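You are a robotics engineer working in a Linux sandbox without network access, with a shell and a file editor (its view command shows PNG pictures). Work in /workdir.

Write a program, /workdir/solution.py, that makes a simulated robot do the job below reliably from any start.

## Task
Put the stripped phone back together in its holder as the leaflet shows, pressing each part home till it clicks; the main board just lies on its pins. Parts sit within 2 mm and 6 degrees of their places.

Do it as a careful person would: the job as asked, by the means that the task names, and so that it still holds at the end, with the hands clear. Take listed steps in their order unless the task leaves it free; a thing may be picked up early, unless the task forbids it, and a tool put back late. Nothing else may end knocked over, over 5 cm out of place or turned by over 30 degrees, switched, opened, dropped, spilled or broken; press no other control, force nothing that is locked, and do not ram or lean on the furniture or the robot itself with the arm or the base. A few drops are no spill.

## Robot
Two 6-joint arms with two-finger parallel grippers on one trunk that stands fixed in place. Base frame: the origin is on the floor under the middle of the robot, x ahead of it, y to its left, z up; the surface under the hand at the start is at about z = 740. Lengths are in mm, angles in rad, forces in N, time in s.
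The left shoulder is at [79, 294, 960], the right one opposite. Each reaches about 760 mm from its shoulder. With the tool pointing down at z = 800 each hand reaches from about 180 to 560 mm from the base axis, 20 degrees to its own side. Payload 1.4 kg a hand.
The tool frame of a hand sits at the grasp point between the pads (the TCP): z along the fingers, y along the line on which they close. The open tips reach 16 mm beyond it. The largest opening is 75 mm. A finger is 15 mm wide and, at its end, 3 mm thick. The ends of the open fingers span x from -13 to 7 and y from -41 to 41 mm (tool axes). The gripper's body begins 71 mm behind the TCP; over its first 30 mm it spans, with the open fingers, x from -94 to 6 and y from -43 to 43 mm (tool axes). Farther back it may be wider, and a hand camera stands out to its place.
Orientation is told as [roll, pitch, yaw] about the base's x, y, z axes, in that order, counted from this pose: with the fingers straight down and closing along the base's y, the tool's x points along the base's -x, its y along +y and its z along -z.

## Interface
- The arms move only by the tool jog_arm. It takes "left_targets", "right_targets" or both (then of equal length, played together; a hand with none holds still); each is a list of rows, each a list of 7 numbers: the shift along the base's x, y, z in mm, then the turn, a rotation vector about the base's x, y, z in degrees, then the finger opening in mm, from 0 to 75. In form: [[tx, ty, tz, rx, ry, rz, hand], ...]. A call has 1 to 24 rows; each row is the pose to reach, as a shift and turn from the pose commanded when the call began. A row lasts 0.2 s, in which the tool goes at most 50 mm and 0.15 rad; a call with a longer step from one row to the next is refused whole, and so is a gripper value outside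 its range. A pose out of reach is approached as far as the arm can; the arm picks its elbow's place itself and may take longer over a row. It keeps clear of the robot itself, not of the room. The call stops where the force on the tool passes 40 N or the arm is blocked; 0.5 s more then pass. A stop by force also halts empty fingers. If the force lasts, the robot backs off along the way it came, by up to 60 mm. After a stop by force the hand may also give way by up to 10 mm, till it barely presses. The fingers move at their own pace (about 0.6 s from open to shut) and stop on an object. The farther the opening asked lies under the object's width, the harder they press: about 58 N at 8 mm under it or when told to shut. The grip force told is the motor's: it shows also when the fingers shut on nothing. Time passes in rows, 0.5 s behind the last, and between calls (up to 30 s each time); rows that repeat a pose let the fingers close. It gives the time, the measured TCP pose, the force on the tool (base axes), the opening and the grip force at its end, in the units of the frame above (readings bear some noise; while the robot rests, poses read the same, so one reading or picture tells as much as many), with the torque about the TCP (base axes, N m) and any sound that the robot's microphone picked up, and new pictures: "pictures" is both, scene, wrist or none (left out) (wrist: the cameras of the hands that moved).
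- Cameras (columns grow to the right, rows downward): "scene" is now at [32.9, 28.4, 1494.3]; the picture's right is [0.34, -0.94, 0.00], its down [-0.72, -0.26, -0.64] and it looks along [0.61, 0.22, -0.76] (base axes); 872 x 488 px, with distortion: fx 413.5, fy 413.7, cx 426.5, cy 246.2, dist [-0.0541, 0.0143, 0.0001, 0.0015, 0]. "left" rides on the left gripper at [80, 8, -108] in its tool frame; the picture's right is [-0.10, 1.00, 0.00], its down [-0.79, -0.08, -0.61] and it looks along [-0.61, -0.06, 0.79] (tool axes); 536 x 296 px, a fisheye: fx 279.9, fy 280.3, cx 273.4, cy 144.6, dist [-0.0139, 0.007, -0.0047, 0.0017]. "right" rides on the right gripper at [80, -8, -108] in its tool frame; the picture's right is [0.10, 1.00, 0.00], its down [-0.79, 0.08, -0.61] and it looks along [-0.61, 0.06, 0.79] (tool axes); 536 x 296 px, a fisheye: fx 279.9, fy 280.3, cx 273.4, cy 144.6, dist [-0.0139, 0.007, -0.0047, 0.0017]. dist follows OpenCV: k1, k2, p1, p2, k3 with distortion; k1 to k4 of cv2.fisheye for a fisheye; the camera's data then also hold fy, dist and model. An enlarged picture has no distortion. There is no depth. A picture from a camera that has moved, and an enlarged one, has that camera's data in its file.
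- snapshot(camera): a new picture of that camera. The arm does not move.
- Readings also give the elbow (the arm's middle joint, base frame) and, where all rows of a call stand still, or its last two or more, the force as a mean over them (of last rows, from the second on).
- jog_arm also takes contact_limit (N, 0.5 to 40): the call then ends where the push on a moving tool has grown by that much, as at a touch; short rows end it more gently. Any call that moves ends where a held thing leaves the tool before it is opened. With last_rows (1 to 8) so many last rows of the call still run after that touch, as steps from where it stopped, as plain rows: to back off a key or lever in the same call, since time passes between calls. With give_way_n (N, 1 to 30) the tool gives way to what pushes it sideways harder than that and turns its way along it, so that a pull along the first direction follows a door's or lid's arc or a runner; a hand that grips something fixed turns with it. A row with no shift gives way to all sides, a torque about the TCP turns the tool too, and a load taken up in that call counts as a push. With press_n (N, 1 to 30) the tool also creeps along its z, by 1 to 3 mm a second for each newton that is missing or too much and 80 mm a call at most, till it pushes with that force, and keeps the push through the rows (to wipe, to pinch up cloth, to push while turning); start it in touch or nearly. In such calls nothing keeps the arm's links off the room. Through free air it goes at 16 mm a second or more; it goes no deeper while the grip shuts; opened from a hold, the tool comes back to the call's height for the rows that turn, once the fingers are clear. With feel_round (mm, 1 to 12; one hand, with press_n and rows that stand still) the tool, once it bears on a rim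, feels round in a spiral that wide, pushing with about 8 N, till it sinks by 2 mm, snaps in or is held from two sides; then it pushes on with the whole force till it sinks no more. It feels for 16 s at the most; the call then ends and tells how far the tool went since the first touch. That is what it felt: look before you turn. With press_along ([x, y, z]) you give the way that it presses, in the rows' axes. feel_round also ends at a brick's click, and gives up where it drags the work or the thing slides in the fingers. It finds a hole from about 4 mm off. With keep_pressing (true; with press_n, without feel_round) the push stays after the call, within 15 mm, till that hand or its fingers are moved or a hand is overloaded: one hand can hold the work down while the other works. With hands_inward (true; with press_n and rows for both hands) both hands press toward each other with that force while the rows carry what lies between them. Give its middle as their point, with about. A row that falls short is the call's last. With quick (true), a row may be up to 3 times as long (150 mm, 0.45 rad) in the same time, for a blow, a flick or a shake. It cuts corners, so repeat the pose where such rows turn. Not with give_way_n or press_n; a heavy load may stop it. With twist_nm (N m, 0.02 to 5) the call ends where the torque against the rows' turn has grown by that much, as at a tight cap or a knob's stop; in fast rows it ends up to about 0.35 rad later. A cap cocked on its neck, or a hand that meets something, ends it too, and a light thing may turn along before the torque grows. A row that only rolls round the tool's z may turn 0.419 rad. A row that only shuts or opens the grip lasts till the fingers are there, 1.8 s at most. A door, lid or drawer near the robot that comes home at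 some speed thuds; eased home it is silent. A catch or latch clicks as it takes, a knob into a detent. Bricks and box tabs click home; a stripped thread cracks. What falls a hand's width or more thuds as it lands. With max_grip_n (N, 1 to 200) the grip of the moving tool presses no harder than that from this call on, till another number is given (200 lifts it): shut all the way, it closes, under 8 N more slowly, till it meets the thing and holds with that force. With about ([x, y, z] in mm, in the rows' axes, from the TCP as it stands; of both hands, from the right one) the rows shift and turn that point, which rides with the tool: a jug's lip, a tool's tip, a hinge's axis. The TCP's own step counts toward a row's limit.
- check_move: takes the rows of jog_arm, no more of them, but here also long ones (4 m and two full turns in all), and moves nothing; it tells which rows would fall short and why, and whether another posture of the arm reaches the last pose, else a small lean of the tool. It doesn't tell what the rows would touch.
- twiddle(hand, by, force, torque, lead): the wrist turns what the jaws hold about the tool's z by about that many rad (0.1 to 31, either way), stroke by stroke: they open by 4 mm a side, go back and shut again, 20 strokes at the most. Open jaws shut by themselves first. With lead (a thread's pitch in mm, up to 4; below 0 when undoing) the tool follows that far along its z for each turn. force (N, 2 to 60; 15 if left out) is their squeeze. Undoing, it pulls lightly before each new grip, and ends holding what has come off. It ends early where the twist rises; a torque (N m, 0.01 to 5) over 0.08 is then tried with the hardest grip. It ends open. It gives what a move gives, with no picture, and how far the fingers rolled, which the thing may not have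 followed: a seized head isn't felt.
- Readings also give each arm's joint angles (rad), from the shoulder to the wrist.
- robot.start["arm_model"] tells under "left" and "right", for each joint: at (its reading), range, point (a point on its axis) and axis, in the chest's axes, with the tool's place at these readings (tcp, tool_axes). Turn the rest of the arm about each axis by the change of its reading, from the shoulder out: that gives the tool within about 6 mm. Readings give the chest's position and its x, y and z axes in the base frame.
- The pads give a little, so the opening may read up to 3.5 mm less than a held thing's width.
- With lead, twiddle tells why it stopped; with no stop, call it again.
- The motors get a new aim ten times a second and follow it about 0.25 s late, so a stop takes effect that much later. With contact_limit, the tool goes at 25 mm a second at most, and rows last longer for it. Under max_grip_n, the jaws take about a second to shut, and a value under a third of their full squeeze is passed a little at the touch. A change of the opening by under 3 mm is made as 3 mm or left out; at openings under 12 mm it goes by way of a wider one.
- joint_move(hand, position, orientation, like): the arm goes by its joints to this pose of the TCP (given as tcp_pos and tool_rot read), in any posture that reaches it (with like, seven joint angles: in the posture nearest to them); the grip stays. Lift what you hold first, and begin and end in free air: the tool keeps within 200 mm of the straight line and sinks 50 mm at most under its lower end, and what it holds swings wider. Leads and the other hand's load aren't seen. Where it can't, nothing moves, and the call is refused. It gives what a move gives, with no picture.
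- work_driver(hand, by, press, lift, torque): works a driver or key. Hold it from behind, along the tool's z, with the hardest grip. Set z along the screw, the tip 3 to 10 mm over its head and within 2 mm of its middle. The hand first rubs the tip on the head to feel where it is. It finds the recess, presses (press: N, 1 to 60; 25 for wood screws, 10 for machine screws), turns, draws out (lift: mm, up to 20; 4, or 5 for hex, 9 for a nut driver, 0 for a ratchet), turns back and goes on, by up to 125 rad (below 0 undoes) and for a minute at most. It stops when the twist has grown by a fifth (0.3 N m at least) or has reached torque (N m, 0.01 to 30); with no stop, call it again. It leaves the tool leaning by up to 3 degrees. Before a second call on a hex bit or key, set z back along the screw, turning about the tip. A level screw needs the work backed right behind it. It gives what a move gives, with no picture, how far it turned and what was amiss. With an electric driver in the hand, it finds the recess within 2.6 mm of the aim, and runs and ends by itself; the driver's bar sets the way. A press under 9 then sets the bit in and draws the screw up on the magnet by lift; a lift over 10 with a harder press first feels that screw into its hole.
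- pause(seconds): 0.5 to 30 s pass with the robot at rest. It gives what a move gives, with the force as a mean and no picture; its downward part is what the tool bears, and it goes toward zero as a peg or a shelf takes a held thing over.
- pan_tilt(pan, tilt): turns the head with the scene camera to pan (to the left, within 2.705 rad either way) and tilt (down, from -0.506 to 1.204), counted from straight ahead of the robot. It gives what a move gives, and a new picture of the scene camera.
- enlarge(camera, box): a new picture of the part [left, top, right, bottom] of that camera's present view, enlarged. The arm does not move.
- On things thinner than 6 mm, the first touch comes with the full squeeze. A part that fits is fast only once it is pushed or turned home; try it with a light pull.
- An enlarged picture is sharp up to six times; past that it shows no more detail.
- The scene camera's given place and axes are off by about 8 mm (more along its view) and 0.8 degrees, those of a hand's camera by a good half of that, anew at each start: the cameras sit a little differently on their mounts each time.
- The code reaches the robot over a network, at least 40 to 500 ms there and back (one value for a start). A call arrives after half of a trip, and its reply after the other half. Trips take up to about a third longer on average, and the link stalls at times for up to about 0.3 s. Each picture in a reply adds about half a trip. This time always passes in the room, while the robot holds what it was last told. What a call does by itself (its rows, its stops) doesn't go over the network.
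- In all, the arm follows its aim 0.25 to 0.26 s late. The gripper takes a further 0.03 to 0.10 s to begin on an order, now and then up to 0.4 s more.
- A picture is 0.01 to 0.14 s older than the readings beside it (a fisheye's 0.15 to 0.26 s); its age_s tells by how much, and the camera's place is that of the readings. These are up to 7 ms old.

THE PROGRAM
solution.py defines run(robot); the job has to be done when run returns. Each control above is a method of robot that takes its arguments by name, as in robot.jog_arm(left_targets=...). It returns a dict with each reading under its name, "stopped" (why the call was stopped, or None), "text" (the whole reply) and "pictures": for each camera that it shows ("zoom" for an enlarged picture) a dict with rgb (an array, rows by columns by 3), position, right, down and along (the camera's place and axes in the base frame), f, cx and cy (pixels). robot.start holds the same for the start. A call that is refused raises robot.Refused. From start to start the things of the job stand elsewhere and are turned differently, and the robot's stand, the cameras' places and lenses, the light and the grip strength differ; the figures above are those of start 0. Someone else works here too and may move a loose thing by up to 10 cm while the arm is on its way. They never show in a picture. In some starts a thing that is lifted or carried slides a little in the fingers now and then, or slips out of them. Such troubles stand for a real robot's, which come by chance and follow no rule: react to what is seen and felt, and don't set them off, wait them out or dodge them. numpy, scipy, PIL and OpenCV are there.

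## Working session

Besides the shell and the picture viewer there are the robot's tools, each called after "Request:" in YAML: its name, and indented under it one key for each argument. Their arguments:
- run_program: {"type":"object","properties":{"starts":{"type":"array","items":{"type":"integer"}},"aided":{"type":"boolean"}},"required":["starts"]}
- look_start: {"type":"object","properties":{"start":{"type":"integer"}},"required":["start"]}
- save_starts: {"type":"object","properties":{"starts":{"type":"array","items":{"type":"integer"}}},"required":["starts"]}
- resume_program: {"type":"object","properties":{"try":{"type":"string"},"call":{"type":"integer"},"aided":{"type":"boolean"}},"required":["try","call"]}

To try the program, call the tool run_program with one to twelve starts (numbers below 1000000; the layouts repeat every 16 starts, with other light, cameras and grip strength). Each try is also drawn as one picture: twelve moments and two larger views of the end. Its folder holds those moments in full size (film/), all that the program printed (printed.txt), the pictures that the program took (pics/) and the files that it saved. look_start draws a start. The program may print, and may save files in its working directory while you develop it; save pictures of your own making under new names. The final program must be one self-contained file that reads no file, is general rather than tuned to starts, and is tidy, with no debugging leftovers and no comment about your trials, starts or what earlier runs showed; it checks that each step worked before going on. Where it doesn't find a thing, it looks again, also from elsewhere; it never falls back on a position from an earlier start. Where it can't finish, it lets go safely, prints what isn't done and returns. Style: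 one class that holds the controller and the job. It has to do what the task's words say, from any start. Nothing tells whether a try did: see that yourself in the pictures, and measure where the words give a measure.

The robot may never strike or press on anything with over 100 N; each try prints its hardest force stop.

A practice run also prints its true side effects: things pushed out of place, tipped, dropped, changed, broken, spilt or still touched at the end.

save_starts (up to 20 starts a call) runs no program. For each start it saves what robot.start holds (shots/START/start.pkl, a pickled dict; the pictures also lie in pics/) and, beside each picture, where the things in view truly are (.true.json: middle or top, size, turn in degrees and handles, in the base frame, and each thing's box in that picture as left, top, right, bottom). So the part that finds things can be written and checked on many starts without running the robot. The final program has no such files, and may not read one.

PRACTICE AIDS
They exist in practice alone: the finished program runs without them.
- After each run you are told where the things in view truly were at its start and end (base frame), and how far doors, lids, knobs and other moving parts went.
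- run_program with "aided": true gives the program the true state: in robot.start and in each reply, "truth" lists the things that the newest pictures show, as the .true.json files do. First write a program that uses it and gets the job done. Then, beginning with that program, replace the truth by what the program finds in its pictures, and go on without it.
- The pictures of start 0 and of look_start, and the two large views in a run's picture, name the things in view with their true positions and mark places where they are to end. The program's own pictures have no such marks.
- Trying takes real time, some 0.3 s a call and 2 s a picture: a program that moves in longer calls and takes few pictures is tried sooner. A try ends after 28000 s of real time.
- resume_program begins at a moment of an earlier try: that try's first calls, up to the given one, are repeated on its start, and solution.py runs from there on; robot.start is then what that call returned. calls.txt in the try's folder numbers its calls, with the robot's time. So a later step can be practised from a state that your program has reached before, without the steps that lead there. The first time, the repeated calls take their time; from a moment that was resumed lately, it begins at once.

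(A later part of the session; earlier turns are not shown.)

```bash
cd /workdir && cat p1.py
```

```text
"""Put the stripped phone back together in its holder.

All poses are 4 x 4 matrices in the phone's own axes: the origin in the middle of its floor, X across
it, Y toward its camera end, Z up. Lengths are in mm, angles in rad, forces in N.
"""
import itertools
from contextlib import suppress
from types import SimpleNamespace as Record

import cv2
import numpy as np
from numpy.linalg import LinAlgError, inv, norm, solve
from scipy.spatial import ConvexHull
from scipy.spatial.transform import Rotation


# ---------------------------------------------------------------------------------------- geometry

def pose(x=0.0, y=0.0, z=0.0, yaw=0.0):
    return motion([x, y, z, 0, 0, yaw])


def motion(twist):
    """The pose that a shift and a rotation vector describe."""
    matrix = np.eye(4)
    matrix[:3, :3] = cv2.Rodrigues(np.array(twist[3:], float))[0]
    matrix[:3, 3] = twist[:3]
    return matrix


def twist_of(matrix):
    return np.r_[matrix[:3, 3], Rotation.from_matrix(matrix[:3, :3]).as_rotvec()]


def axes_at(axes, place):
    matrix = np.eye(4)
    matrix[:3, :3] = np.transpose(axes)
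    matrix[:3, 3] = place
    return matrix


def apply(matrix, points):
    return np.asarray(points) @ matrix[:3, :3].T + matrix[:3, 3]


def yaw_of(matrix):
    return np.arctan2(matrix[1, 0], matrix[0, 0])


def tilt_of(matrix):
    return np.arccos(np.clip(matrix[2, 2], -1, 1))


def levelled(matrix, z):
    return pose(*matrix[:2, 3], z, yaw_of(matrix))


def apart(first, second):
    """The level distance between two poses."""
    return norm(first[:2, 3] - second[:2, 3])


def differ(first, second, spread):
    """Whether two poses lie farther apart than that covariance explains."""
    twist = twist_of(inv(first) @ second)
    return twist @ solve(spread, twist) > 18


def slopes(function, size, step=1e-3):
    """The value of a function at zero, and its Jacobian there."""
    value = function(np.zeros(size))
    return value, np.array([(function(d) - value) / step for d in step * np.eye(size)]).T


def variances(*deviations):
    return np.diag(np.square(deviations))


def carried(spread, matrix):
    """The covariance of a twist about the axes of a pose, told in the axes in which that pose is given."""
    slope = slopes(lambda twist: twist_of(matrix @ motion(twist) @ inv(matrix)), 6, 1e-6)[1]
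    return slope @ spread @ slope.T


def ramp(start, end, steps):
    return [start + (end - start) * k / steps for k in range(1, steps + 1)]


def rect(x, y, width, length):
    return np.array([[-1, -1], [1, -1], [1, 1], [-1, 1]]) * [width / 2, length / 2] + [x, y]


def disc(x, y, radius, sides=20):
    angles = np.arange(sides) * 2 * np.pi / sides
    return np.c_[np.cos(angles), np.sin(angles)] * radius * (1 + 3.3 / sides ** 2) + [x, y]


def stack(*layers):
    """The corners of a convex solid from outlines, each followed by its height."""
    return np.vstack([np.c_[outline, np.full(len(outline), z)] for outline, z in zip(layers[::2], layers[1::2])])


def prism(outline, low, high):
    return stack(outline, low, outline, high)


def mark(outline, z):
    """Something printed or stuck on a face at that height."""
    return prism(outline, z - 0.1, z + 0.01)


def rounded(x, y, width, length, radius):
    turns = np.pi + (np.arange(4)[:, None] * 2 + np.arange(3)).ravel() * np.pi / 4
    core = np.repeat(rect(x, y, width - 2 * radius, length - 2 * radius), 3, axis=0)
    return core + radius * np.c_[np.cos(turns), np.sin(turns)]


def pebble(x, y, width, length, low, high, edge, corner):
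    """A box whose upper edges and upright corners are rounded with these radii."""
    return np.vstack([stack(rounded(x, y, width - 2 * inset, length - 2 * inset, corner - inset), z)
                      for inset, z in ((0, low), (0, high - edge), (0.3 * edge, high - 0.3 * edge), (edge, high))])


def walls(x, y, width, length, section):
    """Four walls round an opening; their section is given as (distance outward, height)."""
    rings = np.array([stack(rect(x, y, width + 2 * out, length + 2 * out), z) for out, z in section])
    return [(rings[:, [k, (k + 1) % 4]].reshape(-1, 3), "dark") for k in range(4)]


def build(*solids, shade=0.4):
    """A model, for tracing rays and edges, from convex solids given as (corners, material).
    shade: how much darker its sides look than its top."""
    planes, edges, owners, feet = [], [], [], []
    for index, (corners, _) in enumerate(solids):
        faces = ConvexHull(corners).equations
        faces = faces[np.unique(faces.round(5) + 0.0, axis=0, return_index=True)[1]]
        on_face = (np.abs(corners @ faces[:, :3].T + faces[:, 3]) < 1e-5).astype(int)
        ends = corners[np.argwhere(np.triu(on_face @ on_face.T >= 2, 1))]
        low, high = corners[:, 2].min(), corners[:, 2].max()
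        if high - low < 0.2:
            ends = ends[ends[:, :, 2].min(1) == high]
        planes.append(faces)
        edges.append(ends)
        owners += [index] * len(ends)
        feet.append((ends[:, :, 2].max(1) == low) & (high - low > 1))
    return Record(planes=np.vstack(planes).astype(np.float32), edges=np.vstack(edges), owners=np.array(owners),
                  feet=np.concatenate(feet), firsts=np.cumsum([0] + [len(p) for p in planes[:-1]]),
                  materials=np.array([list(COLOURS).index(material) for _, material in solids]), shade=shade,
                  solids=solids)


def joined(scene):
    """One model from (model, pose) pairs."""
    return build(*[(apply(place, corners), material) for model, place in scene for corners, material in model.solids],
                 shade=0)


def trace(model, origins, rays):
    """How far along each ray the model is met, which of its solids, and how level the face is there."""
    toward = rays.astype(np.float32) @ model.planes[:, :3].T
    toward[np.abs(toward) < 1e-9] = 1e-9
    reach = -(origins.astype(np.float32) @ model.planes[:, :3].T + model.planes[:, 3]) / toward
    enter = np.maximum.reduceat(np.where(toward < 0, reach, -1e9), model.firsts, axis=1)
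    leave = np.minimum.reduceat(np.where(toward > 0, reach, 1e9), model.firsts, axis=1)
    enter[(enter > leave) | (enter < 0)] = 1e6
    depth = enter.min(1)
    level = model.planes[np.abs(reach - depth[:, None]).argmin(1), 2] if model.shade else np.ones(len(rays))
    return depth, enter.argmin(1), level


def gap(model, points):
    """About how far the nearest of the points is outside the model."""
    beyond = points @ model.planes[:, :3].T + model.planes[:, 3]
    return np.maximum.reduceat(beyond, model.firsts, axis=1).min()


def tones(rgb):
    """Brightness and two hues on a logarithmic scale, so that their steps hardly depend on the light."""
    mix = np.array([[1 / 3, 1 / 3, 1 / 3], [2, 0, -2], [-2, 4, -2]], np.float32)
    return np.log(np.maximum(rgb, 0) + 15, dtype=np.float32) @ mix.T


def pixels(image, points):
    points = points.astype(np.float32)
    return cv2.remap(image, points[..., 0], points[..., 1], cv2.INTER_CUBIC, borderMode=cv2.BORDER_REPLICATE)


# ------------------------------------------------------------------------------ the phone, the hand

COLOURS = dict(mat=(150, 137, 112), table=(141, 139, 129), metal=(170, 170, 168), steel=(170, 170, 168),
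               dark=(66, 65, 65), grey=(85, 85, 88), white=(212, 206, 194), strip=(190, 122, 52), pink=(200, 140, 152),
               blue=(70, 100, 160), green=(65, 112, 82), gold=(160, 124, 46), yellow=(212, 180, 90),
               orange=(194, 104, 57), hand=(70, 69, 68))
MATERIALS = np.array(list(COLOURS))
TONES = tones(np.array(list(COLOURS.values())))
SHINY = np.isin(MATERIALS, ["metal", "steel"])

MAT = -30.5
STAND = MAT + 8
WALL = [(0, 0), (0, 2.1), (0.5, 2.75), (1.15, 2.75), (1.15, 0)]


def part(size, seat, solids, grip=3.5, back=0.0, mouth=2.5, turns=1, clicks=True, tall=False):
    """size: of the body; seat: its foot's place in the phone; grip: how far the fingertips reach below its top;
    back: how far behind its middle they take it; mouth: how far over the seat it finds its guides;
    turns: how many ways round it fits (0: any); tall: it can be pushed home while it is held."""
    return Record(size=np.array(size, float), seat=pose(*seat), model=build(*solids), grip=grip, back=back,
                  mouth=mouth, turns=turns, clicks=clicks, tall=tall)


def module(width, length, material):
    return pebble(0, 0, width, length, 0.1, 6, 0.42, 0.75), material


# In the order of the leaflet.
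PARTS = {
    "earpiece": part((20, 11, 6), (13, 53.5, 0), [
        module(20, 11, "white"), (mark(rect(0, 2.15, 14.05, 3.55), 6), "dark"),
        (mark(rect(0, -3.5, 12.1, 3.3), 6), "strip")]),
    "camera": part((18, 16, 6), (-15, 51, 0), [
        module(18, 16, "metal"), (prism(disc(0, 2, 4.9), 6, 7.4), "dark"),
        (mark(disc(0, 2, 2.25), 7.4), "blue"), (mark(rect(0, -6.1, 12.1, 3.35), 6), "strip")]),
    "charging port": part((16, 15, 6), (0, -52, 0), [
        module(16, 15, "blue"), (mark(rect(0, -3.3, 7.9, 7.5), 6.2), "metal"),
        (mark(rect(0, 5.4, 12.15, 3.3), 6), "strip")]),
    "motor": part((12, 12, 6), (-17.5, -52, 0), [
        (stack(disc(0, 0, 5.2), 0, disc(0, 0, 6), 0.62, disc(0, 0, 6), 5.63, disc(0, 0, 5.68), 6), "gold"),
        (mark(disc(0, 0, 4.23), 6.17), "dark")], turns=0),
    "loudspeaker": part((14, 17, 6), (17.5, -51, 0), [
        module(14, 17, "dark"), (mark(rect(0, -1.75, 10.1, 9.6), 6.1), "metal"),
        (mark(rect(0, -1.75, 7.6, 7.05), 6.12), "grey"), (mark(rect(0, 6.4, 10.2, 3.3), 6), "strip")]),
    "main board": part((48, 22, 1.6), (0, 28, 2.4), [
        (prism(rect(0, 0, 48, 21.9), -0.3, 1.6), "green"),
        (stack(rect(0, 0, 27, 15), 1.6, rect(0, 0, 27, 15), 2.7, rect(0, 0, 25.2, 12.6), 3.9), "dark"),
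        (mark(rect(-20.1, -4, 6, 10.3), 1.6), "white")], grip=2.9, mouth=4.2, clicks=False),
    "shield": part((30, 18, 4), (0, 28, 4), [(prism(rounded(0, 0, 29.9, 18, 0.85), 0.25, 3.85), "metal")],
                   grip=3.6, back=-1.5, mouth=2, turns=2),
    "battery": part((44, 52, 7), (0, -13, 0), [
        (pebble(0, 0, 44, 52, 0, 7, 0.4, 0.8), "dark"), (mark(rect(0, 19.05, 42.3, 3.25), 7), "yellow"),
        (mark(rect(0, 23.5, 20.25, 3.3), 7), "strip"), (mark(rect(-6.3, -19.05, 21.1, 6.25), 7), "white")],
        grip=4.2, tall=True),
    "back cover": part((58, 128, 10), (0, 0, 0), [
        (pebble(0, 0, 58, 128, 0.6, 10, 1.1, 2.75), "orange"), (prism(rect(0, -64, 8.65, 0.03), 3.1, 5.9), "dark"),
        *[(mark(disc(x, y, 0.6, 6), 10), "grey") for x in (14, 17, 20) for y in (-55, -52, -49)],
        (mark(disc(-15, 53, 7), 10), "dark"), (mark(disc(-2, 53, 1.95, 12), 10), "white")],
        grip=6.5, back=14, tall=True),
}

HOLDER = Record(size=np.array([100.0, 164, 0]), turns=1, model=build(
    (pebble(0, 0, 100, 164, MAT, -17.4, 0.4, 5.2), "dark"),
    (pebble(0, 0, 58, 128, -6, -0.05, 0.7, 2.7), "dark"),
    (prism(rect(0, 0, 51.6, 120.4), -4, 0), "metal"),
    *[(mark(rect(*gap), 0), "dark") for gap in ((17.5, -40.75, 16.6, 1.5), (-9.75, -52, 1.5, 16))],
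    *[(prism(rect(0, y, 31.3, 11.8), -17.4, -2), "metal") for y in (-70, 70)],
    *[(mark(disc(x, y, 0.9, 6), -0.7), "dark") for x in (-9, 9) for y in (-70, 70)],
    *walls(0, 0, 51.6, 124.3, [(0, 0), (0, 2.5), (0.7, 2.5), (2.05, 0)]),
    *[wall for name in ("camera", "earpiece", "charging port", "loudspeaker", "motor", "battery")
      for wall in walls(*PARTS[name].seat[:2, 3], *PARTS[name].size[:2] + 0.55, WALL)],
    *[(mark(rect(x, y, width, 3.25), 0), "strip") for x, y, width in [
        (-15, 45.5, 14.15), (13, 50.35, 16.25), (0, 10.6, 20.1), (0, -46.95, 12.15), (17.5, -44.95, 10.1)]],
    (prism(rect(0, 28, 12, 12), 0, 2.25), "pink"),
    *[(prism(rect(x, 28.7, 7, 18.6), 0, 2.4), "steel") for x in (-20.5, 20.5)],
    *[(stack(disc(x, y, 1.3, 8), 2.4, disc(x, y, 1.3, 8), 5.35, disc(x, y, 0.4, 8), 7.4), "steel")
      for x, y in ((-20, 34), (20, 25))], shade=0))

BENCH = build((prism(rect(0, 0, 520, 240), MAT - 6, MAT), "mat"),
              (prism(rect(0, 0, 2000, 2000), MAT - 50, MAT - 6), "table"), shade=0)

# The finger on the tool's +y side, from its pad's plane: its solids, and the stretches of its outline that the
# hand's camera sees, each with a number of points.
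FINGER = build(
    (np.array([[6.5, 0, 16.2], [-5.2, 0, 16.2], [6.5, 3.2, 16.2], [-5.2, 3.2, 16.2],
               [6.5, 0, -12], [-31, 0, -12], [6.5, 8, -12], [-31, 8, -12]]), "hand"),
    (np.array([[6.5, 0, -12], [-31, 0, -12], [6.5, 8, -12], [-31, 8, -12],
               [6.5, 0, -71], [-86, 0, -71], [6.5, 38, -71], [-86, 38, -71]]), "hand"))
FINGER_OUTLINE = [((5.74, 6.8, -6), (5.79, 3.08, 14.99), 14), ((6.31, 2.28, 15.23), (6.46, 1.31, 15.32), 3),
                  ((6.38, 0.1, 16.05), (-3, 0.06, 16.2), 10), ((-6, 0.04, 15.15), (-22, 0.18, -2.45), 12),
                  ((-22, 0.36, -2.23), (-40, 1.51, -22.49), 8)]
PALM = build((prism(rect(-44, 0, 100, 86), -110, -71), "hand"))
PAD = np.array([(x, 0, z) for x in np.arange(6.4, -24, -0.5) for z in np.arange(16.1, 0, -0.5)
                if x > min(-8.2, -4.7 - 0.91 * (16.1 - z))])
FINGER_POINTS = np.vstack([np.linspace(a, b, 12) for a, b in FINGER.edges] + [[[-8.2, 0, 16.2], [-8.2, 3.2, 16.2]]])
WRIST_POINTS = np.array([*itertools.product((-94, 6), (-43, 43), (-71, -101)),
                         *itertools.product((60, 100), (-28, 0, 28), (-92, -135))])
MIRROR = np.diag([1.0, -1, 1, 1])
DOWN = axes_at([[0, -1, 0], [-1, 0, 0], [0, 0, -1]], [0, 0, 0])


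def hand_scene(tool, opening):
    finger = pose(y=opening / 2)
    return [(FINGER, tool @ finger), (FINGER, tool @ MIRROR @ finger), (PALM, tool)]


def hand_points(opening):
    finger = FINGER_POINTS + [0, opening / 2, 0]
    return np.vstack([finger, finger * [1, -1, 1], WRIST_POINTS])


def fingers_at(place, turn, lean, depth):
    """The tool's pose with its pads that deep below a place, turned about the vertical and leaning forward."""
    tool = pose(yaw=turn) @ motion([0, 0, 0, lean, 0, 0]) @ DOWN
    pad = apply(tool, PAD)
    lowest = pad[:, 2].min()
    tool[:3, 3] = -np.r_[pad[pad[:, 2] <= lowest + depth, :2].mean(0), lowest + depth]
    return pose(*place) @ tool
```

```bash
cd /workdir && cat p2.py p3.py p5.py dev.py x0.py
```

```text
# ------------------------------------------------------------------------------------------ vision

def view_of(picture):
    """An enlarged picture as a pinhole view."""
    return Record(rgb=cv2.GaussianBlur(picture["rgb"].astype(np.float32), (0, 0), 0.8), f=picture["f"],
                  centre=np.array([picture["cx"], picture["cy"]]), size=np.array(picture["rgb"].shape[1::-1]),
                  given=camera_of(picture))


def camera_of(picture):
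    return axes_at([picture["right"], picture["down"], picture["along"]], picture["position"])


def project(view, points):
    return points[..., :2] / np.maximum(points[..., 2:], 5) * view.f + view.centre


def rays_of(view, spots):
    return np.c_[(spots - view.centre) / view.f, np.ones(len(spots))]


def inside(view, spots, margin=5):
    return ((spots > margin) & (spots < view.size - margin)).all(-1)


def render(scene, rays):
    """What the camera's rays meet among (model, pose) pairs: its depth, pair, solid, material and tone."""
    met = Record(depth=np.full(len(rays), 1e6), pair=np.full(len(rays), -1), solid=np.zeros(len(rays), int),
                 material=np.zeros(len(rays), int), shade=np.zeros(len(rays)))
    for index, (model, place) in enumerate(scene):
        back = inv(place)
        depth, solid, level = trace(model, back[None, :3, 3], rays @ back[:3, :3].T)
        near = depth < met.depth
        met.depth[near], met.pair[near], met.solid[near] = depth[near], index, solid[near]
        met.material[near], met.shade[near] = model.materials[solid[near]], model.shade * (1 - level[near])
    met.tone = TONES[met.material] - np.outer(met.shade, [1, 0, 0])
    return met


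def samples_of(view, place, edges, counts):
    """Points on edges that are in the picture, with their spots and normals there and how a twist moves them."""
    edge = np.repeat(np.arange(len(counts)), counts)
    share = (np.arange(len(edge)) - (np.cumsum(counts) - counts)[edge] + 0.5) / counts[edge]
    along = edges[edge, 1] - edges[edge, 0]
    points = edges[edge, 0] + along * share[:, None]
    seen = apply(place, points)
    spots = project(view, seen)
    normals = (project(view, apply(place, points + 1e-3 * along)) - spots)[:, ::-1] * [-1, 1]
    normals /= norm(normals, axis=1, keepdims=True) + 1e-12
    scale = view.f / seen[:, 2]
    pull = np.c_[normals, -(normals * seen[:, :2]).sum(1) / seen[:, 2]] @ place[:3, :3] * scale[:, None]
    samples = Record(edge=edge, points=points, depth=seen[:, 2], spots=spots, normals=normals, scale=scale,
                     slopes=np.c_[pull, np.cross(points, pull)])
    return only(samples, inside(view, spots) & (seen[:, 2] > 30))


def only(record, kept):
    return Record(**{key: value[kept] for key, value in vars(record).items()})


def outline(view, model, place, others=()):
    """Samples of the model's edges that show, each with the step in tone that is expected across it."""
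    ends = project(view, apply(place, model.edges))
    counts = np.clip(norm(ends[:, 1] - ends[:, 0], axis=1) / 8 + 0.82, 0, 80).astype(int)
    samples = samples_of(view, place, model.edges, counts)
    sides = [render([(model, place), *others], rays_of(view, samples.spots + way * samples.normals))
             for way in (-0.4, 0.4)]
    own = [(side.pair == 0) & (side.solid == model.owners[samples.edge]) & (np.abs(side.depth - samples.depth) < 0.8)
           for side in sides]
    hidden = [(side.depth < samples.depth - 0.8) | (MATERIALS[side.material] == "hand") for side in sides]
    samples.step = sides[1].tone - sides[0].tone
    samples.unsure = (SHINY[sides[0].material] | SHINY[sides[1].material]) & (np.abs(samples.step[:, 0]) < 0.7)
    toward = inv(place)[:3, 3] - samples.points
    shaded = (model.feet[samples.edge] & (np.abs(sides[0].depth - sides[1].depth) < 0.6)
              & (toward[:, 2] < 0.9 * norm(toward, axis=1)))
    crease = own[0] & samples.unsure & (np.abs(samples.step[:, 0]) > 0.37)
    border = (own[0] != own[1]) & (norm(samples.step, axis=1) > 0.2)
    return only(samples, (crease | border) & ~hidden[0] & ~hidden[1] & ~shaded)


def finger_outline(view, opening, place):
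    """Samples of the outlines of both fingers, for the tool at that place."""
    edges = np.array([stretch[:2] for stretch in FINGER_OUTLINE]) + [0, opening / 2, 0]
    samples = samples_of(view, place, np.vstack([edges, edges[:, ::-1] * [1, -1, 1]]),
                         np.array([stretch[2] for stretch in FINGER_OUTLINE] * 2))
    samples.step = np.tile([1.0, 0, 0], (len(samples.edge), 1))
    samples.unsure = np.zeros(len(samples.edge), bool)
    return samples


def profiles(view, samples, reach):
    """Across each sample: the offsets, the picture's slope there, and how well that is the expected step."""
    offsets = np.arange(-reach - 1, reach + 1.1)
    lines = samples.spots[:, None] + offsets[:, None] * samples.normals[:, None]
    aside = samples.normals[:, None, ::-1] * [1, -1]
    colours = sum(pixels(view.rgb, lines + way * aside) for way in (-2, 0, 2)) / 3
    tone = tones(colours)
    change = tone[:, 2:] - tone[:, :-2]
    way = samples.step * ~np.outer(samples.unsure, [True, False, False])
    free = 0.5 * samples.unsure
    match = (change @ way[..., None])[..., 0] + np.abs(change[..., 0]) * free[:, None]
    return offsets[1:-1], colours[:, 2:] - colours[:, :-2], match / np.hypot(norm(way, axis=1), free)[:, None]


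def sweep(view, samples, spread, reach):
    """The twist within that spread that lays the samples best on edges, sought three directions at a time."""
    offsets, _, match = profiles(view, samples, reach)
    match = np.clip(match, 0, 0.15) + 0.1 * np.clip(match, 0, 1)
    match = cv2.GaussianBlur(match, (2 * (reach // 4) + 1, 1), reach / 12 + 0.3)
    root = np.linalg.cholesky(spread)
    _, sizes, ways = np.linalg.svd(samples.slopes @ root, full_matrices=False)
    ways = ways @ root.T * np.minimum(3, 0.7 * reach * np.sqrt(len(match)) / (sizes + 1e-9))[:, None]
    grid = np.mgrid[-1:1:17j, -1:1:17j, -1:1:13j].reshape(3, -1).T
    best = np.zeros(6)
    for first, span in ((0, 1), (3, 1), (0, 0.3), (2, 0.4)):
        twists = best + span * grid @ ways[first:first + 3]
        index = np.clip(np.rint(twists @ samples.slopes.T - offsets[0]).astype(int), 0, len(offsets) - 1)
        score = match[np.arange(len(match)), index].mean(1)
        best = twists[np.argmax(score * (1 - 0.01 * ((twists @ inv(spread)) * twists).sum(1)))]
    return best


def edge_offsets(view, samples, reach):
    """Where the edge within each sample's reach lies, and whether there is one."""
    offsets, slope, match = profiles(view, samples, np.rint(np.max(reach)) + 1)
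    rows, far = np.arange(len(match)), np.abs(offsets) / np.rint(reach).reshape(-1, 1)
    peak = np.where(far <= 1, match * np.exp(-0.5 * far ** 2), -9)[:, 1:-1].argmax(1) + 1
    found = match[rows, peak] > 0.04
    height = (slope @ slope[rows, peak][..., None])[..., 0]
    for _ in range(2):
        peak = np.clip(peak + height[rows[:, None], peak[:, None] + [-1, 0, 1]].argmax(1) - 1, 1, len(offsets) - 2)
    before, top, after = (height[rows, peak + k] for k in (-1, 0, 1))
    found &= (top >= before) & (top >= after)
    return offsets[peak] + 0.5 * (before - after) / np.minimum(before - 2 * top + after, -1e-9), found


def fit(view, sampler, guess, spread):
    """Fit the edges that the sampler gives for a pose to the picture, near a guess with that covariance.
    Edges may seem shifted toward their dark side, and the whole thing a little swollen: both are fitted along.
    Gives the pose, its covariance, and the share and number of the samples that agree."""
    result = Record(place=guess, prior=spread, spread=spread, share=0.0, count=0)
    samples = sampler(guess)
    if len(samples.edge) < 12:
        return result
    reach = min(60, 3 * np.sqrt(np.mean((samples.slopes @ spread) * samples.slopes) * 6))
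    place, narrowing = guess, 1.0
    while reach * narrowing > 5 and len(samples.edge) >= 12:
        place = place @ motion(sweep(view, samples, spread * narrowing ** 2, int(reach * narrowing) + 2))
        samples = sampler(place)
        narrowing *= 0.4
    prior = np.diag(np.r_[np.zeros(6), 4.0, 200.0])
    prior[:6, :6] = inv(spread)
    for stage, units in enumerate((4.5, 3, 3)):
        if len(samples.edge) < 12:
            return result
        unit = np.maximum(1, 0.18 * samples.scale)
        reach = np.rint(units * unit)
        offsets, found = edge_offsets(view, samples, reach)
        outward = samples.points - samples.points.mean(0)
        matrix = np.c_[samples.slopes, -np.tanh(3 * samples.step[:, 0]) * ~samples.unsure,
                       (samples.slopes[:, :3] * outward).sum(1) / norm(outward, axis=1).mean()]
        start = np.r_[twist_of(inv(place) @ guess), 0, 0]
        noise = 0.25 + np.bincount(samples.edge)[samples.edge] * ((0.04 * samples.scale) ** 2 + 0.02)
        change = np.zeros(8)
        for width in (1, 0.6, 0.4, 0.3, 0.3, 0.3):
            weights = found / (1 + ((offsets - matrix @ change) / (width * reach)) ** 2) ** 2 / noise
            information = matrix.T * weights @ matrix
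            change = solve(information + prior, matrix.T @ (weights * offsets) + prior @ start)
        place = place @ motion(change[:6])
        agree = found & (np.abs(offsets - matrix @ change) < 1.2 * unit)
        samples = sampler(place) if stage == 0 else moved(samples, change[:6])
    return Record(place=place, prior=spread, spread=inv(information + prior)[:6, :6], share=agree.mean(),
                  count=len(agree))


def moved(samples, twist):
    samples.spots = samples.spots + samples.normals * (samples.slopes @ twist)[:, None]
    return samples


def evidence(view, model, place, others):
    """How well the model at that place explains what the other things leave unexplained there, up to 1."""
    spots = project(view, apply(place, model.edges.reshape(-1, 3)))
    margin = 0.2 * np.ptp(spots, axis=0)
    grid = np.dstack(np.meshgrid(*np.linspace(spots.min(0) - margin, spots.max(0) + margin, 40).T))
    shown = inside(view, grid).ravel()
    rays = rays_of(view, grid.reshape(-1, 2)[shown])
    there, absent = render([(model, place), *others], rays), render(others, rays)
    own = there.pair == 0
    if own.sum() < 100 or own.all():
        return 0.0
    seen = tones(pixels(view.rgb, grid)).reshape(-1, 3)[shown]
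    seen -= np.clip(np.median((seen - there.tone)[~own], axis=0), -0.3, 0.3)
    for met in (there, absent):
        faces = (met.pair * len(COLOURS) + met.material) * 2 + (met.shade > 0.2)
        for face in np.unique(faces[SHINY[met.material]]):
            met.tone[faces == face] += np.clip(np.median((seen - met.tone)[faces == face], axis=0), -0.5, 0.5)
    misfits = [np.tanh((((seen - met.tone) * [1, 0.7, 0.7]) ** 2).sum(1) / 0.6) for met in (there, absent)]
    return 1 - (misfits[0].mean() + 0.02) / (misfits[1].mean() + 0.02)


def mosaic(view, tiles):
    """A view, magnified and overlaid with closer ones from the same place."""
    zoom = tiles[0].f / view.f
    rgb = cv2.resize(view.rgb, None, fx=zoom, fy=zoom)
    whole = Record(rgb=rgb, f=tiles[0].f, centre=(view.centre + 0.5) * zoom - 0.5, size=np.array(rgb.shape[1::-1]),
                   given=view.given)
    for tile in tiles:
        ratio = whole.f / tile.f
        cv2.warpAffine(tile.rgb, np.c_[ratio * np.eye(2), whole.centre - ratio * tile.centre], tuple(whole.size),
                       rgb, borderMode=cv2.BORDER_TRANSPARENT)
    return whole


def search(view, item, middle, span, swing=np.pi, count=1):
    """The likeliest poses of an item that lies on the level of a pose, within a span of it: the picture is
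    laid flat on the item's top and matched with a drawing of the item, turned all ways."""
    cell = min(item.size[:2].mean() / 20, 2.5)
    half = int(norm(item.size[:2]) / 2 / cell + 7)
    level = middle @ pose(z=item.size[2])

    def grid(nx, ny):
        y, x = np.mgrid[-ny:ny + 1, -nx:nx + 1] * cell
        return apply(level, np.dstack([x, y, 0 * x]))

    steps = (np.array(span) / cell).astype(int)
    spots = project(view, grid(*steps + half))
    blur = 0.35 * cell * view.f / level[2, 3]
    flat = cv2.GaussianBlur(tones(pixels(cv2.GaussianBlur(view.rgb, (0, 0), blur), spots)), (0, 0), 0.6)
    slope = np.array(np.gradient(flat, axis=(0, 1))) * inside(view, spots, 2)[..., None]
    slope /= np.sqrt((slope ** 2).sum((0, 3), keepdims=True) + 0.05 ** 2)
    feature = -(np.gradient(slope[0], axis=0) + np.gradient(slope[1], axis=1)).astype(np.float32)
    rays = grid(half, half).reshape(-1, 3)
    best = np.zeros(2 * steps[::-1] + 1, np.float32)
    angles = np.zeros_like(best)
    swing = min(swing, np.pi / item.turns) if item.turns else 0
    for angle in np.linspace(-swing, swing, 2 * int(np.ceil(swing / 0.132)) + 1):
        met = render([(item.model, middle @ pose(yaw=angle))], rays)
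        for gleam in (0.4, -0.5) if SHINY[item.model.materials[0]] else (0,):
            drawing = met.tone - TONES[0] + np.outer(SHINY[met.material], [gleam, 0, 0])
            drawing = cv2.GaussianBlur(drawing.reshape(2 * half + 1, -1, 3).astype(np.float32), (0, 0), 0.7)
            weight = np.sqrt((np.array(np.gradient(drawing, axis=(0, 1))) ** 2).sum((0, 3))).sum()
            score = cv2.matchTemplate(feature, drawing, cv2.TM_CCORR) / weight
            angles[score > best] = angle
            best = np.maximum(best, score)
    found = []
    for _ in range(count):
        _, score, _, (x, y) = cv2.minMaxLoc(best)
        found.append((score, middle @ pose(*(np.array([x, y]) - steps) * cell, 0, angles[y, x])))
        cv2.circle(best, (x, y), 8, 0, -1)
    return found


# -------------------------------------------------------------------------------------- kinematics

JOINTS = [0, 1, 3, 4, 5, 6]
SHOULDER = np.arange(6) == 1
STIFFNESS = np.array([80, 80, 85, 16, 8, 8]) * 1e3
FRICTION = np.array([[17, 60, 32, 21, 18, 21], [17, 47, 30, 21, 18, 21]]) * 1e-3
SCATTER = np.array([1.5, 4.0, 6.0, 2.8, 1.8, 1.6]) * 1e-3
PULSE_SHARE = np.array([0.42, 0.62, 0.58, 0.42, 0.37, 0.37])
SLIDING_SHARE = np.array([0.3, 0.5, 0.4, 0.55, 0.55, 0.5])


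def forward(arm, angles):
    """The tool's pose in the base frame, and the twist of the TCP for each joint."""
    chain, axes, points = arm.chest, [], []
    for axis, point, turn in zip(arm.axes, arm.points, angles - arm.zero):
        axes.append(chain[:3, :3] @ axis)
        points.append(apply(chain, point))
        step = motion([0, 0, 0, *axis * turn])
        step[:3, 3] = point - step[:3, :3] @ point
        chain = chain @ step
    tool = chain @ arm.tool
    return tool, np.vstack([np.cross(axes, tool[:3, 3] - points).T, np.transpose(axes)])


def shift_and_turn(start, end):
    return np.r_[end[:3, 3] - start[:3, 3], twist_of(end @ inv(start))[3:]]


def backward(arm, target, angles=(0.3, 0.8, 1.3, 0.8, 1.57, 0)):
    """The joint angles for a pose in the base frame, or None."""
    angles, weights = np.array(angles, float), np.repeat([1, 200], 3)
    for _ in range(40):
        tool, jacobian = forward(arm, angles)
        error, jacobian = weights * shift_and_turn(tool, target), jacobian * weights[:, None]
        if norm(error) < 0.01:
            return angles
        step = solve(jacobian.T @ jacobian + 20 * np.eye(6), jacobian.T @ error)
        angles = angles + step * min(1, 0.4 / np.abs(step).max())
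        angles[2] = max(angles[2], 0.05)
    return None


def leeway(arm, angles):
    """How far the joints are from the ends of their working range; the elbow needs three times as much."""
    if angles is None:
        return -1.0
    return (np.minimum(angles - arm.low, arm.high - angles) / [1, 1, 3, 1, 1, 1]).min()


def tool_read(reading, name):
    turn = Rotation.from_euler("xyz", reading[name + "_tool_rot"]).as_matrix() @ np.diag([-1, 1, -1])
    return axes_at(turn.T, reading[name + "_tcp_pos"])


def run(robot):
    PhoneAssembly(robot).run()


import pickle, time, base64, traceback
CHECKPOINT = ''
np.set_printoptions(precision=2, suppress=True, linewidth=200)
NAMES = {'main board': 'main board', 'shield': 'processor shield', 'camera': 'camera unit', 'earpiece': 'earpiece unit', 'charging port': 'charging port unit',
         'loudspeaker': 'loudspeaker unit', 'motor': 'vibration motor', 'battery': 'slim battery', 'back cover': 'back cover'}


class Counting:
    def __init__(s, robot):
        s.r = robot; s.start = robot.start; s.Refused = robot.Refused; s.calls = 0; s.zooms = 0; s.truth = {}; s.log = []; s.real = []
    def __getattr__(s, k):
        def call(**kw):
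            t = time.time(); r = getattr(s.r, k)(**kw); s.real.append(time.time() - t); s.calls += 1; s.zooms += k == 'enlarge'
            for t in r.get('truth') or []: s.truth[t['name']] = t
            s.log.append((k, kw, {a: b for a, b in r.items() if a != 'pictures'}))
            return r
        return call


def fmt(w):
    if isinstance(w, tuple): return '(' + ' '.join(map(fmt, w)) + ')'
    if isinstance(w, np.ndarray) and w.shape == (6,): return '[' + ' '.join(f'{v:.1f}' for v in w * [1, 1, 1, 57.3, 57.3, 57.3]) + ']'
    if isinstance(w, (float, np.floating)): return f'{w:.2f}'
    return str(w)


class Dev(PhoneAssembly):
    def __init__(s, robot):
        s.fits = []; s.t0 = time.time(); s.moves = []; s.cks = {}; s.extra = []
        if CHECKPOINT:
            s.__dict__.update(pickle.loads(base64.b64decode(CHECKPOINT))); s.robot = Counting(robot); s.robot.calls = s.call0
            if s.__dict__.get('plan') and s.plan.arm.load and np.allclose(s.plan.arm.load.goal, PARTS[s.plan.arm.load.name].seat): s.plan.arm.load.goal = PARTS[s.plan.arm.load.name].seat
        else: super().__init__(Counting(robot))
    def keep(s):
        d = {k: v for k, v in s.__dict__.items() if k not in ('robot', 'fits', 't0', 'moves', 'cks', 'extra')}
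        d['reading'] = {k: v for k, v in s.reading.items() if k != 'pictures'}; d['call0'] = s.robot.calls
        s.cks[s.robot.calls] = pickle.dumps(d)
    def true(s, name):
        t = s.robot.truth.get(NAMES[name]); return ('true', t['centre'], t['yaw'], t.get('tilt'), t['foot_top_z']) if t else ''
    def note(s, *w):
        print(f'[{s.robot.calls} {s.reading["time"]:.0f}s]', *map(fmt, w))
    def next_step(s, name):
        s.keep(); s.note('-- step', name); super().next_step(name)
    def match(s, view, name, others, guess, *priors):
        r = super().match(view, name, others, guess, *priors); prior = r.prior
        keys = {id(s.phone): 'holder', id(FINGER): 'finger', id(PALM): 'palm', **{id(p.model): n for n, p in PARTS.items()}}
        s.fits.append(dict(n=s.robot.zooms - 1, call=s.robot.calls, name=name, done=tuple(s.done), others=[(keys[id(m)], p) for m, p in others], guess=guess, prior=prior, place=r.place, share=r.share))
        s.note(f'    fit#{len(s.fits) - 1}', (name or 'H') + ('' if prior is priors[0] else ' WIDE'), r.share, r.count, twist_of(inv(guess) @ r.place), 'sd', np.sqrt(np.diag(r.spread))[:3])
        return r
    def nudge(s, arm, step):
        before = s.joints(arm); fr = arm.friction.copy()
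        super().nudge(arm, step)
        s.moves.append((arm.name, step, s.joints(arm) - before, fr, s.robot.calls))
    def take(s, reading):
        super().take(reading)
        if reading.get('heard'): s.note('HEARD', reading['heard'])
        if reading.get('stopped'): s.note('STOPPED', reading['stopped'], [s.width(a) for a in s.arms])
    def line_up(s, arm, held, goal, weights, tolerance, above=0.0):
        c = s.robot.calls
        try: super().line_up(arm, held, goal, weights, tolerance, above)
        finally: s.note('  lined', s.robot.calls - c, s.offset(arm, held, goal))
    def make_plan(s, name):
        t = time.process_time(); p = super().make_plan(name)
        s.note('PLAN', name, p.arm.name, round(np.degrees(p.turn)), round(np.degrees(p.lean)), p.total, 'from', twist_of(p.start), 'to', twist_of(p.goal), 'cpu', time.process_time() - t); return p
    def close_on(s, arm, name):
        try: super().close_on(arm, name)
        finally: s.note('  gripped', [(r[arm.name + '_opening'], r[arm.name + '_gripper_force']) for _, _, r in s.robot.log[-2:]], s.offset(arm, inv(s.plan.tool) @ s.plan.frame, s.places[name] @ s.plan.frame))
    def touch_down(s, arm, held, goal, shake=True):
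        super().touch_down(arm, held, goal, shake); s.note('  down', s.offset(arm, held, goal), s.reading[arm.name + '_contact_force'])
    def look_over(s, arm, name):
        v = super().look_over(arm, name)
        if arm.load: s.note('  seen', s.offset(arm, arm.load.place, PARTS[name].seat), s.true(name))
        return v
    def inspect(s, arm, name):
        super().inspect(arm, name); s.note('  INSPECTED', twist_of(inv(PARTS[name].seat) @ s.places[name]), s.astray(name, s.places[name]), s.true(name))
    def play(s, arm, path, opening=None, **o):
        super().play(arm, path, opening, **o)
        f = s.reading.get(arm.name + '_mean force')
        if f and f[2] > 12: s.note('  force', f, ((arm.command - arm.angles) * 1e3).round().astype(int).tolist())
    def calibrate(s, arm):
        super().calibrate(arm); s.note('CALIBRATED', s.state[:4], (s.state[arm.offsets] * 1e3).round().astype(int).tolist(), s.state[arm.slack])
    def find(s, name):
        super().find(name); s.note('FOUND', name, twist_of(s.places[name]), s.true(name))
    def save(s):
        s.keep()
        pickle.dump(dict(fits=s.fits, moves=s.moves, log=s.robot.log, state=s.state, extra=s.extra, cks=s.cks, real=s.robot.real), open('log.pkl', 'wb'))
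        print('calls', s.robot.calls, 'zooms', s.robot.zooms, 'sim', s.reading['time'], 'real', round(time.time() - s.t0), 'cpu', round(time.process_time()))


def run(robot):
    import sys
    out = sys.stdout; sys.stdout = open('notes.txt', 'w')
    job = Dev(robot)
    try: job.run()
    except Exception: traceback.print_exc(file=sys.stdout)
    finally:
        job.save(); sys.stdout.close(); sys.stdout = out
        print(*open('notes.txt').read().splitlines()[-2:], sep='\n')
```

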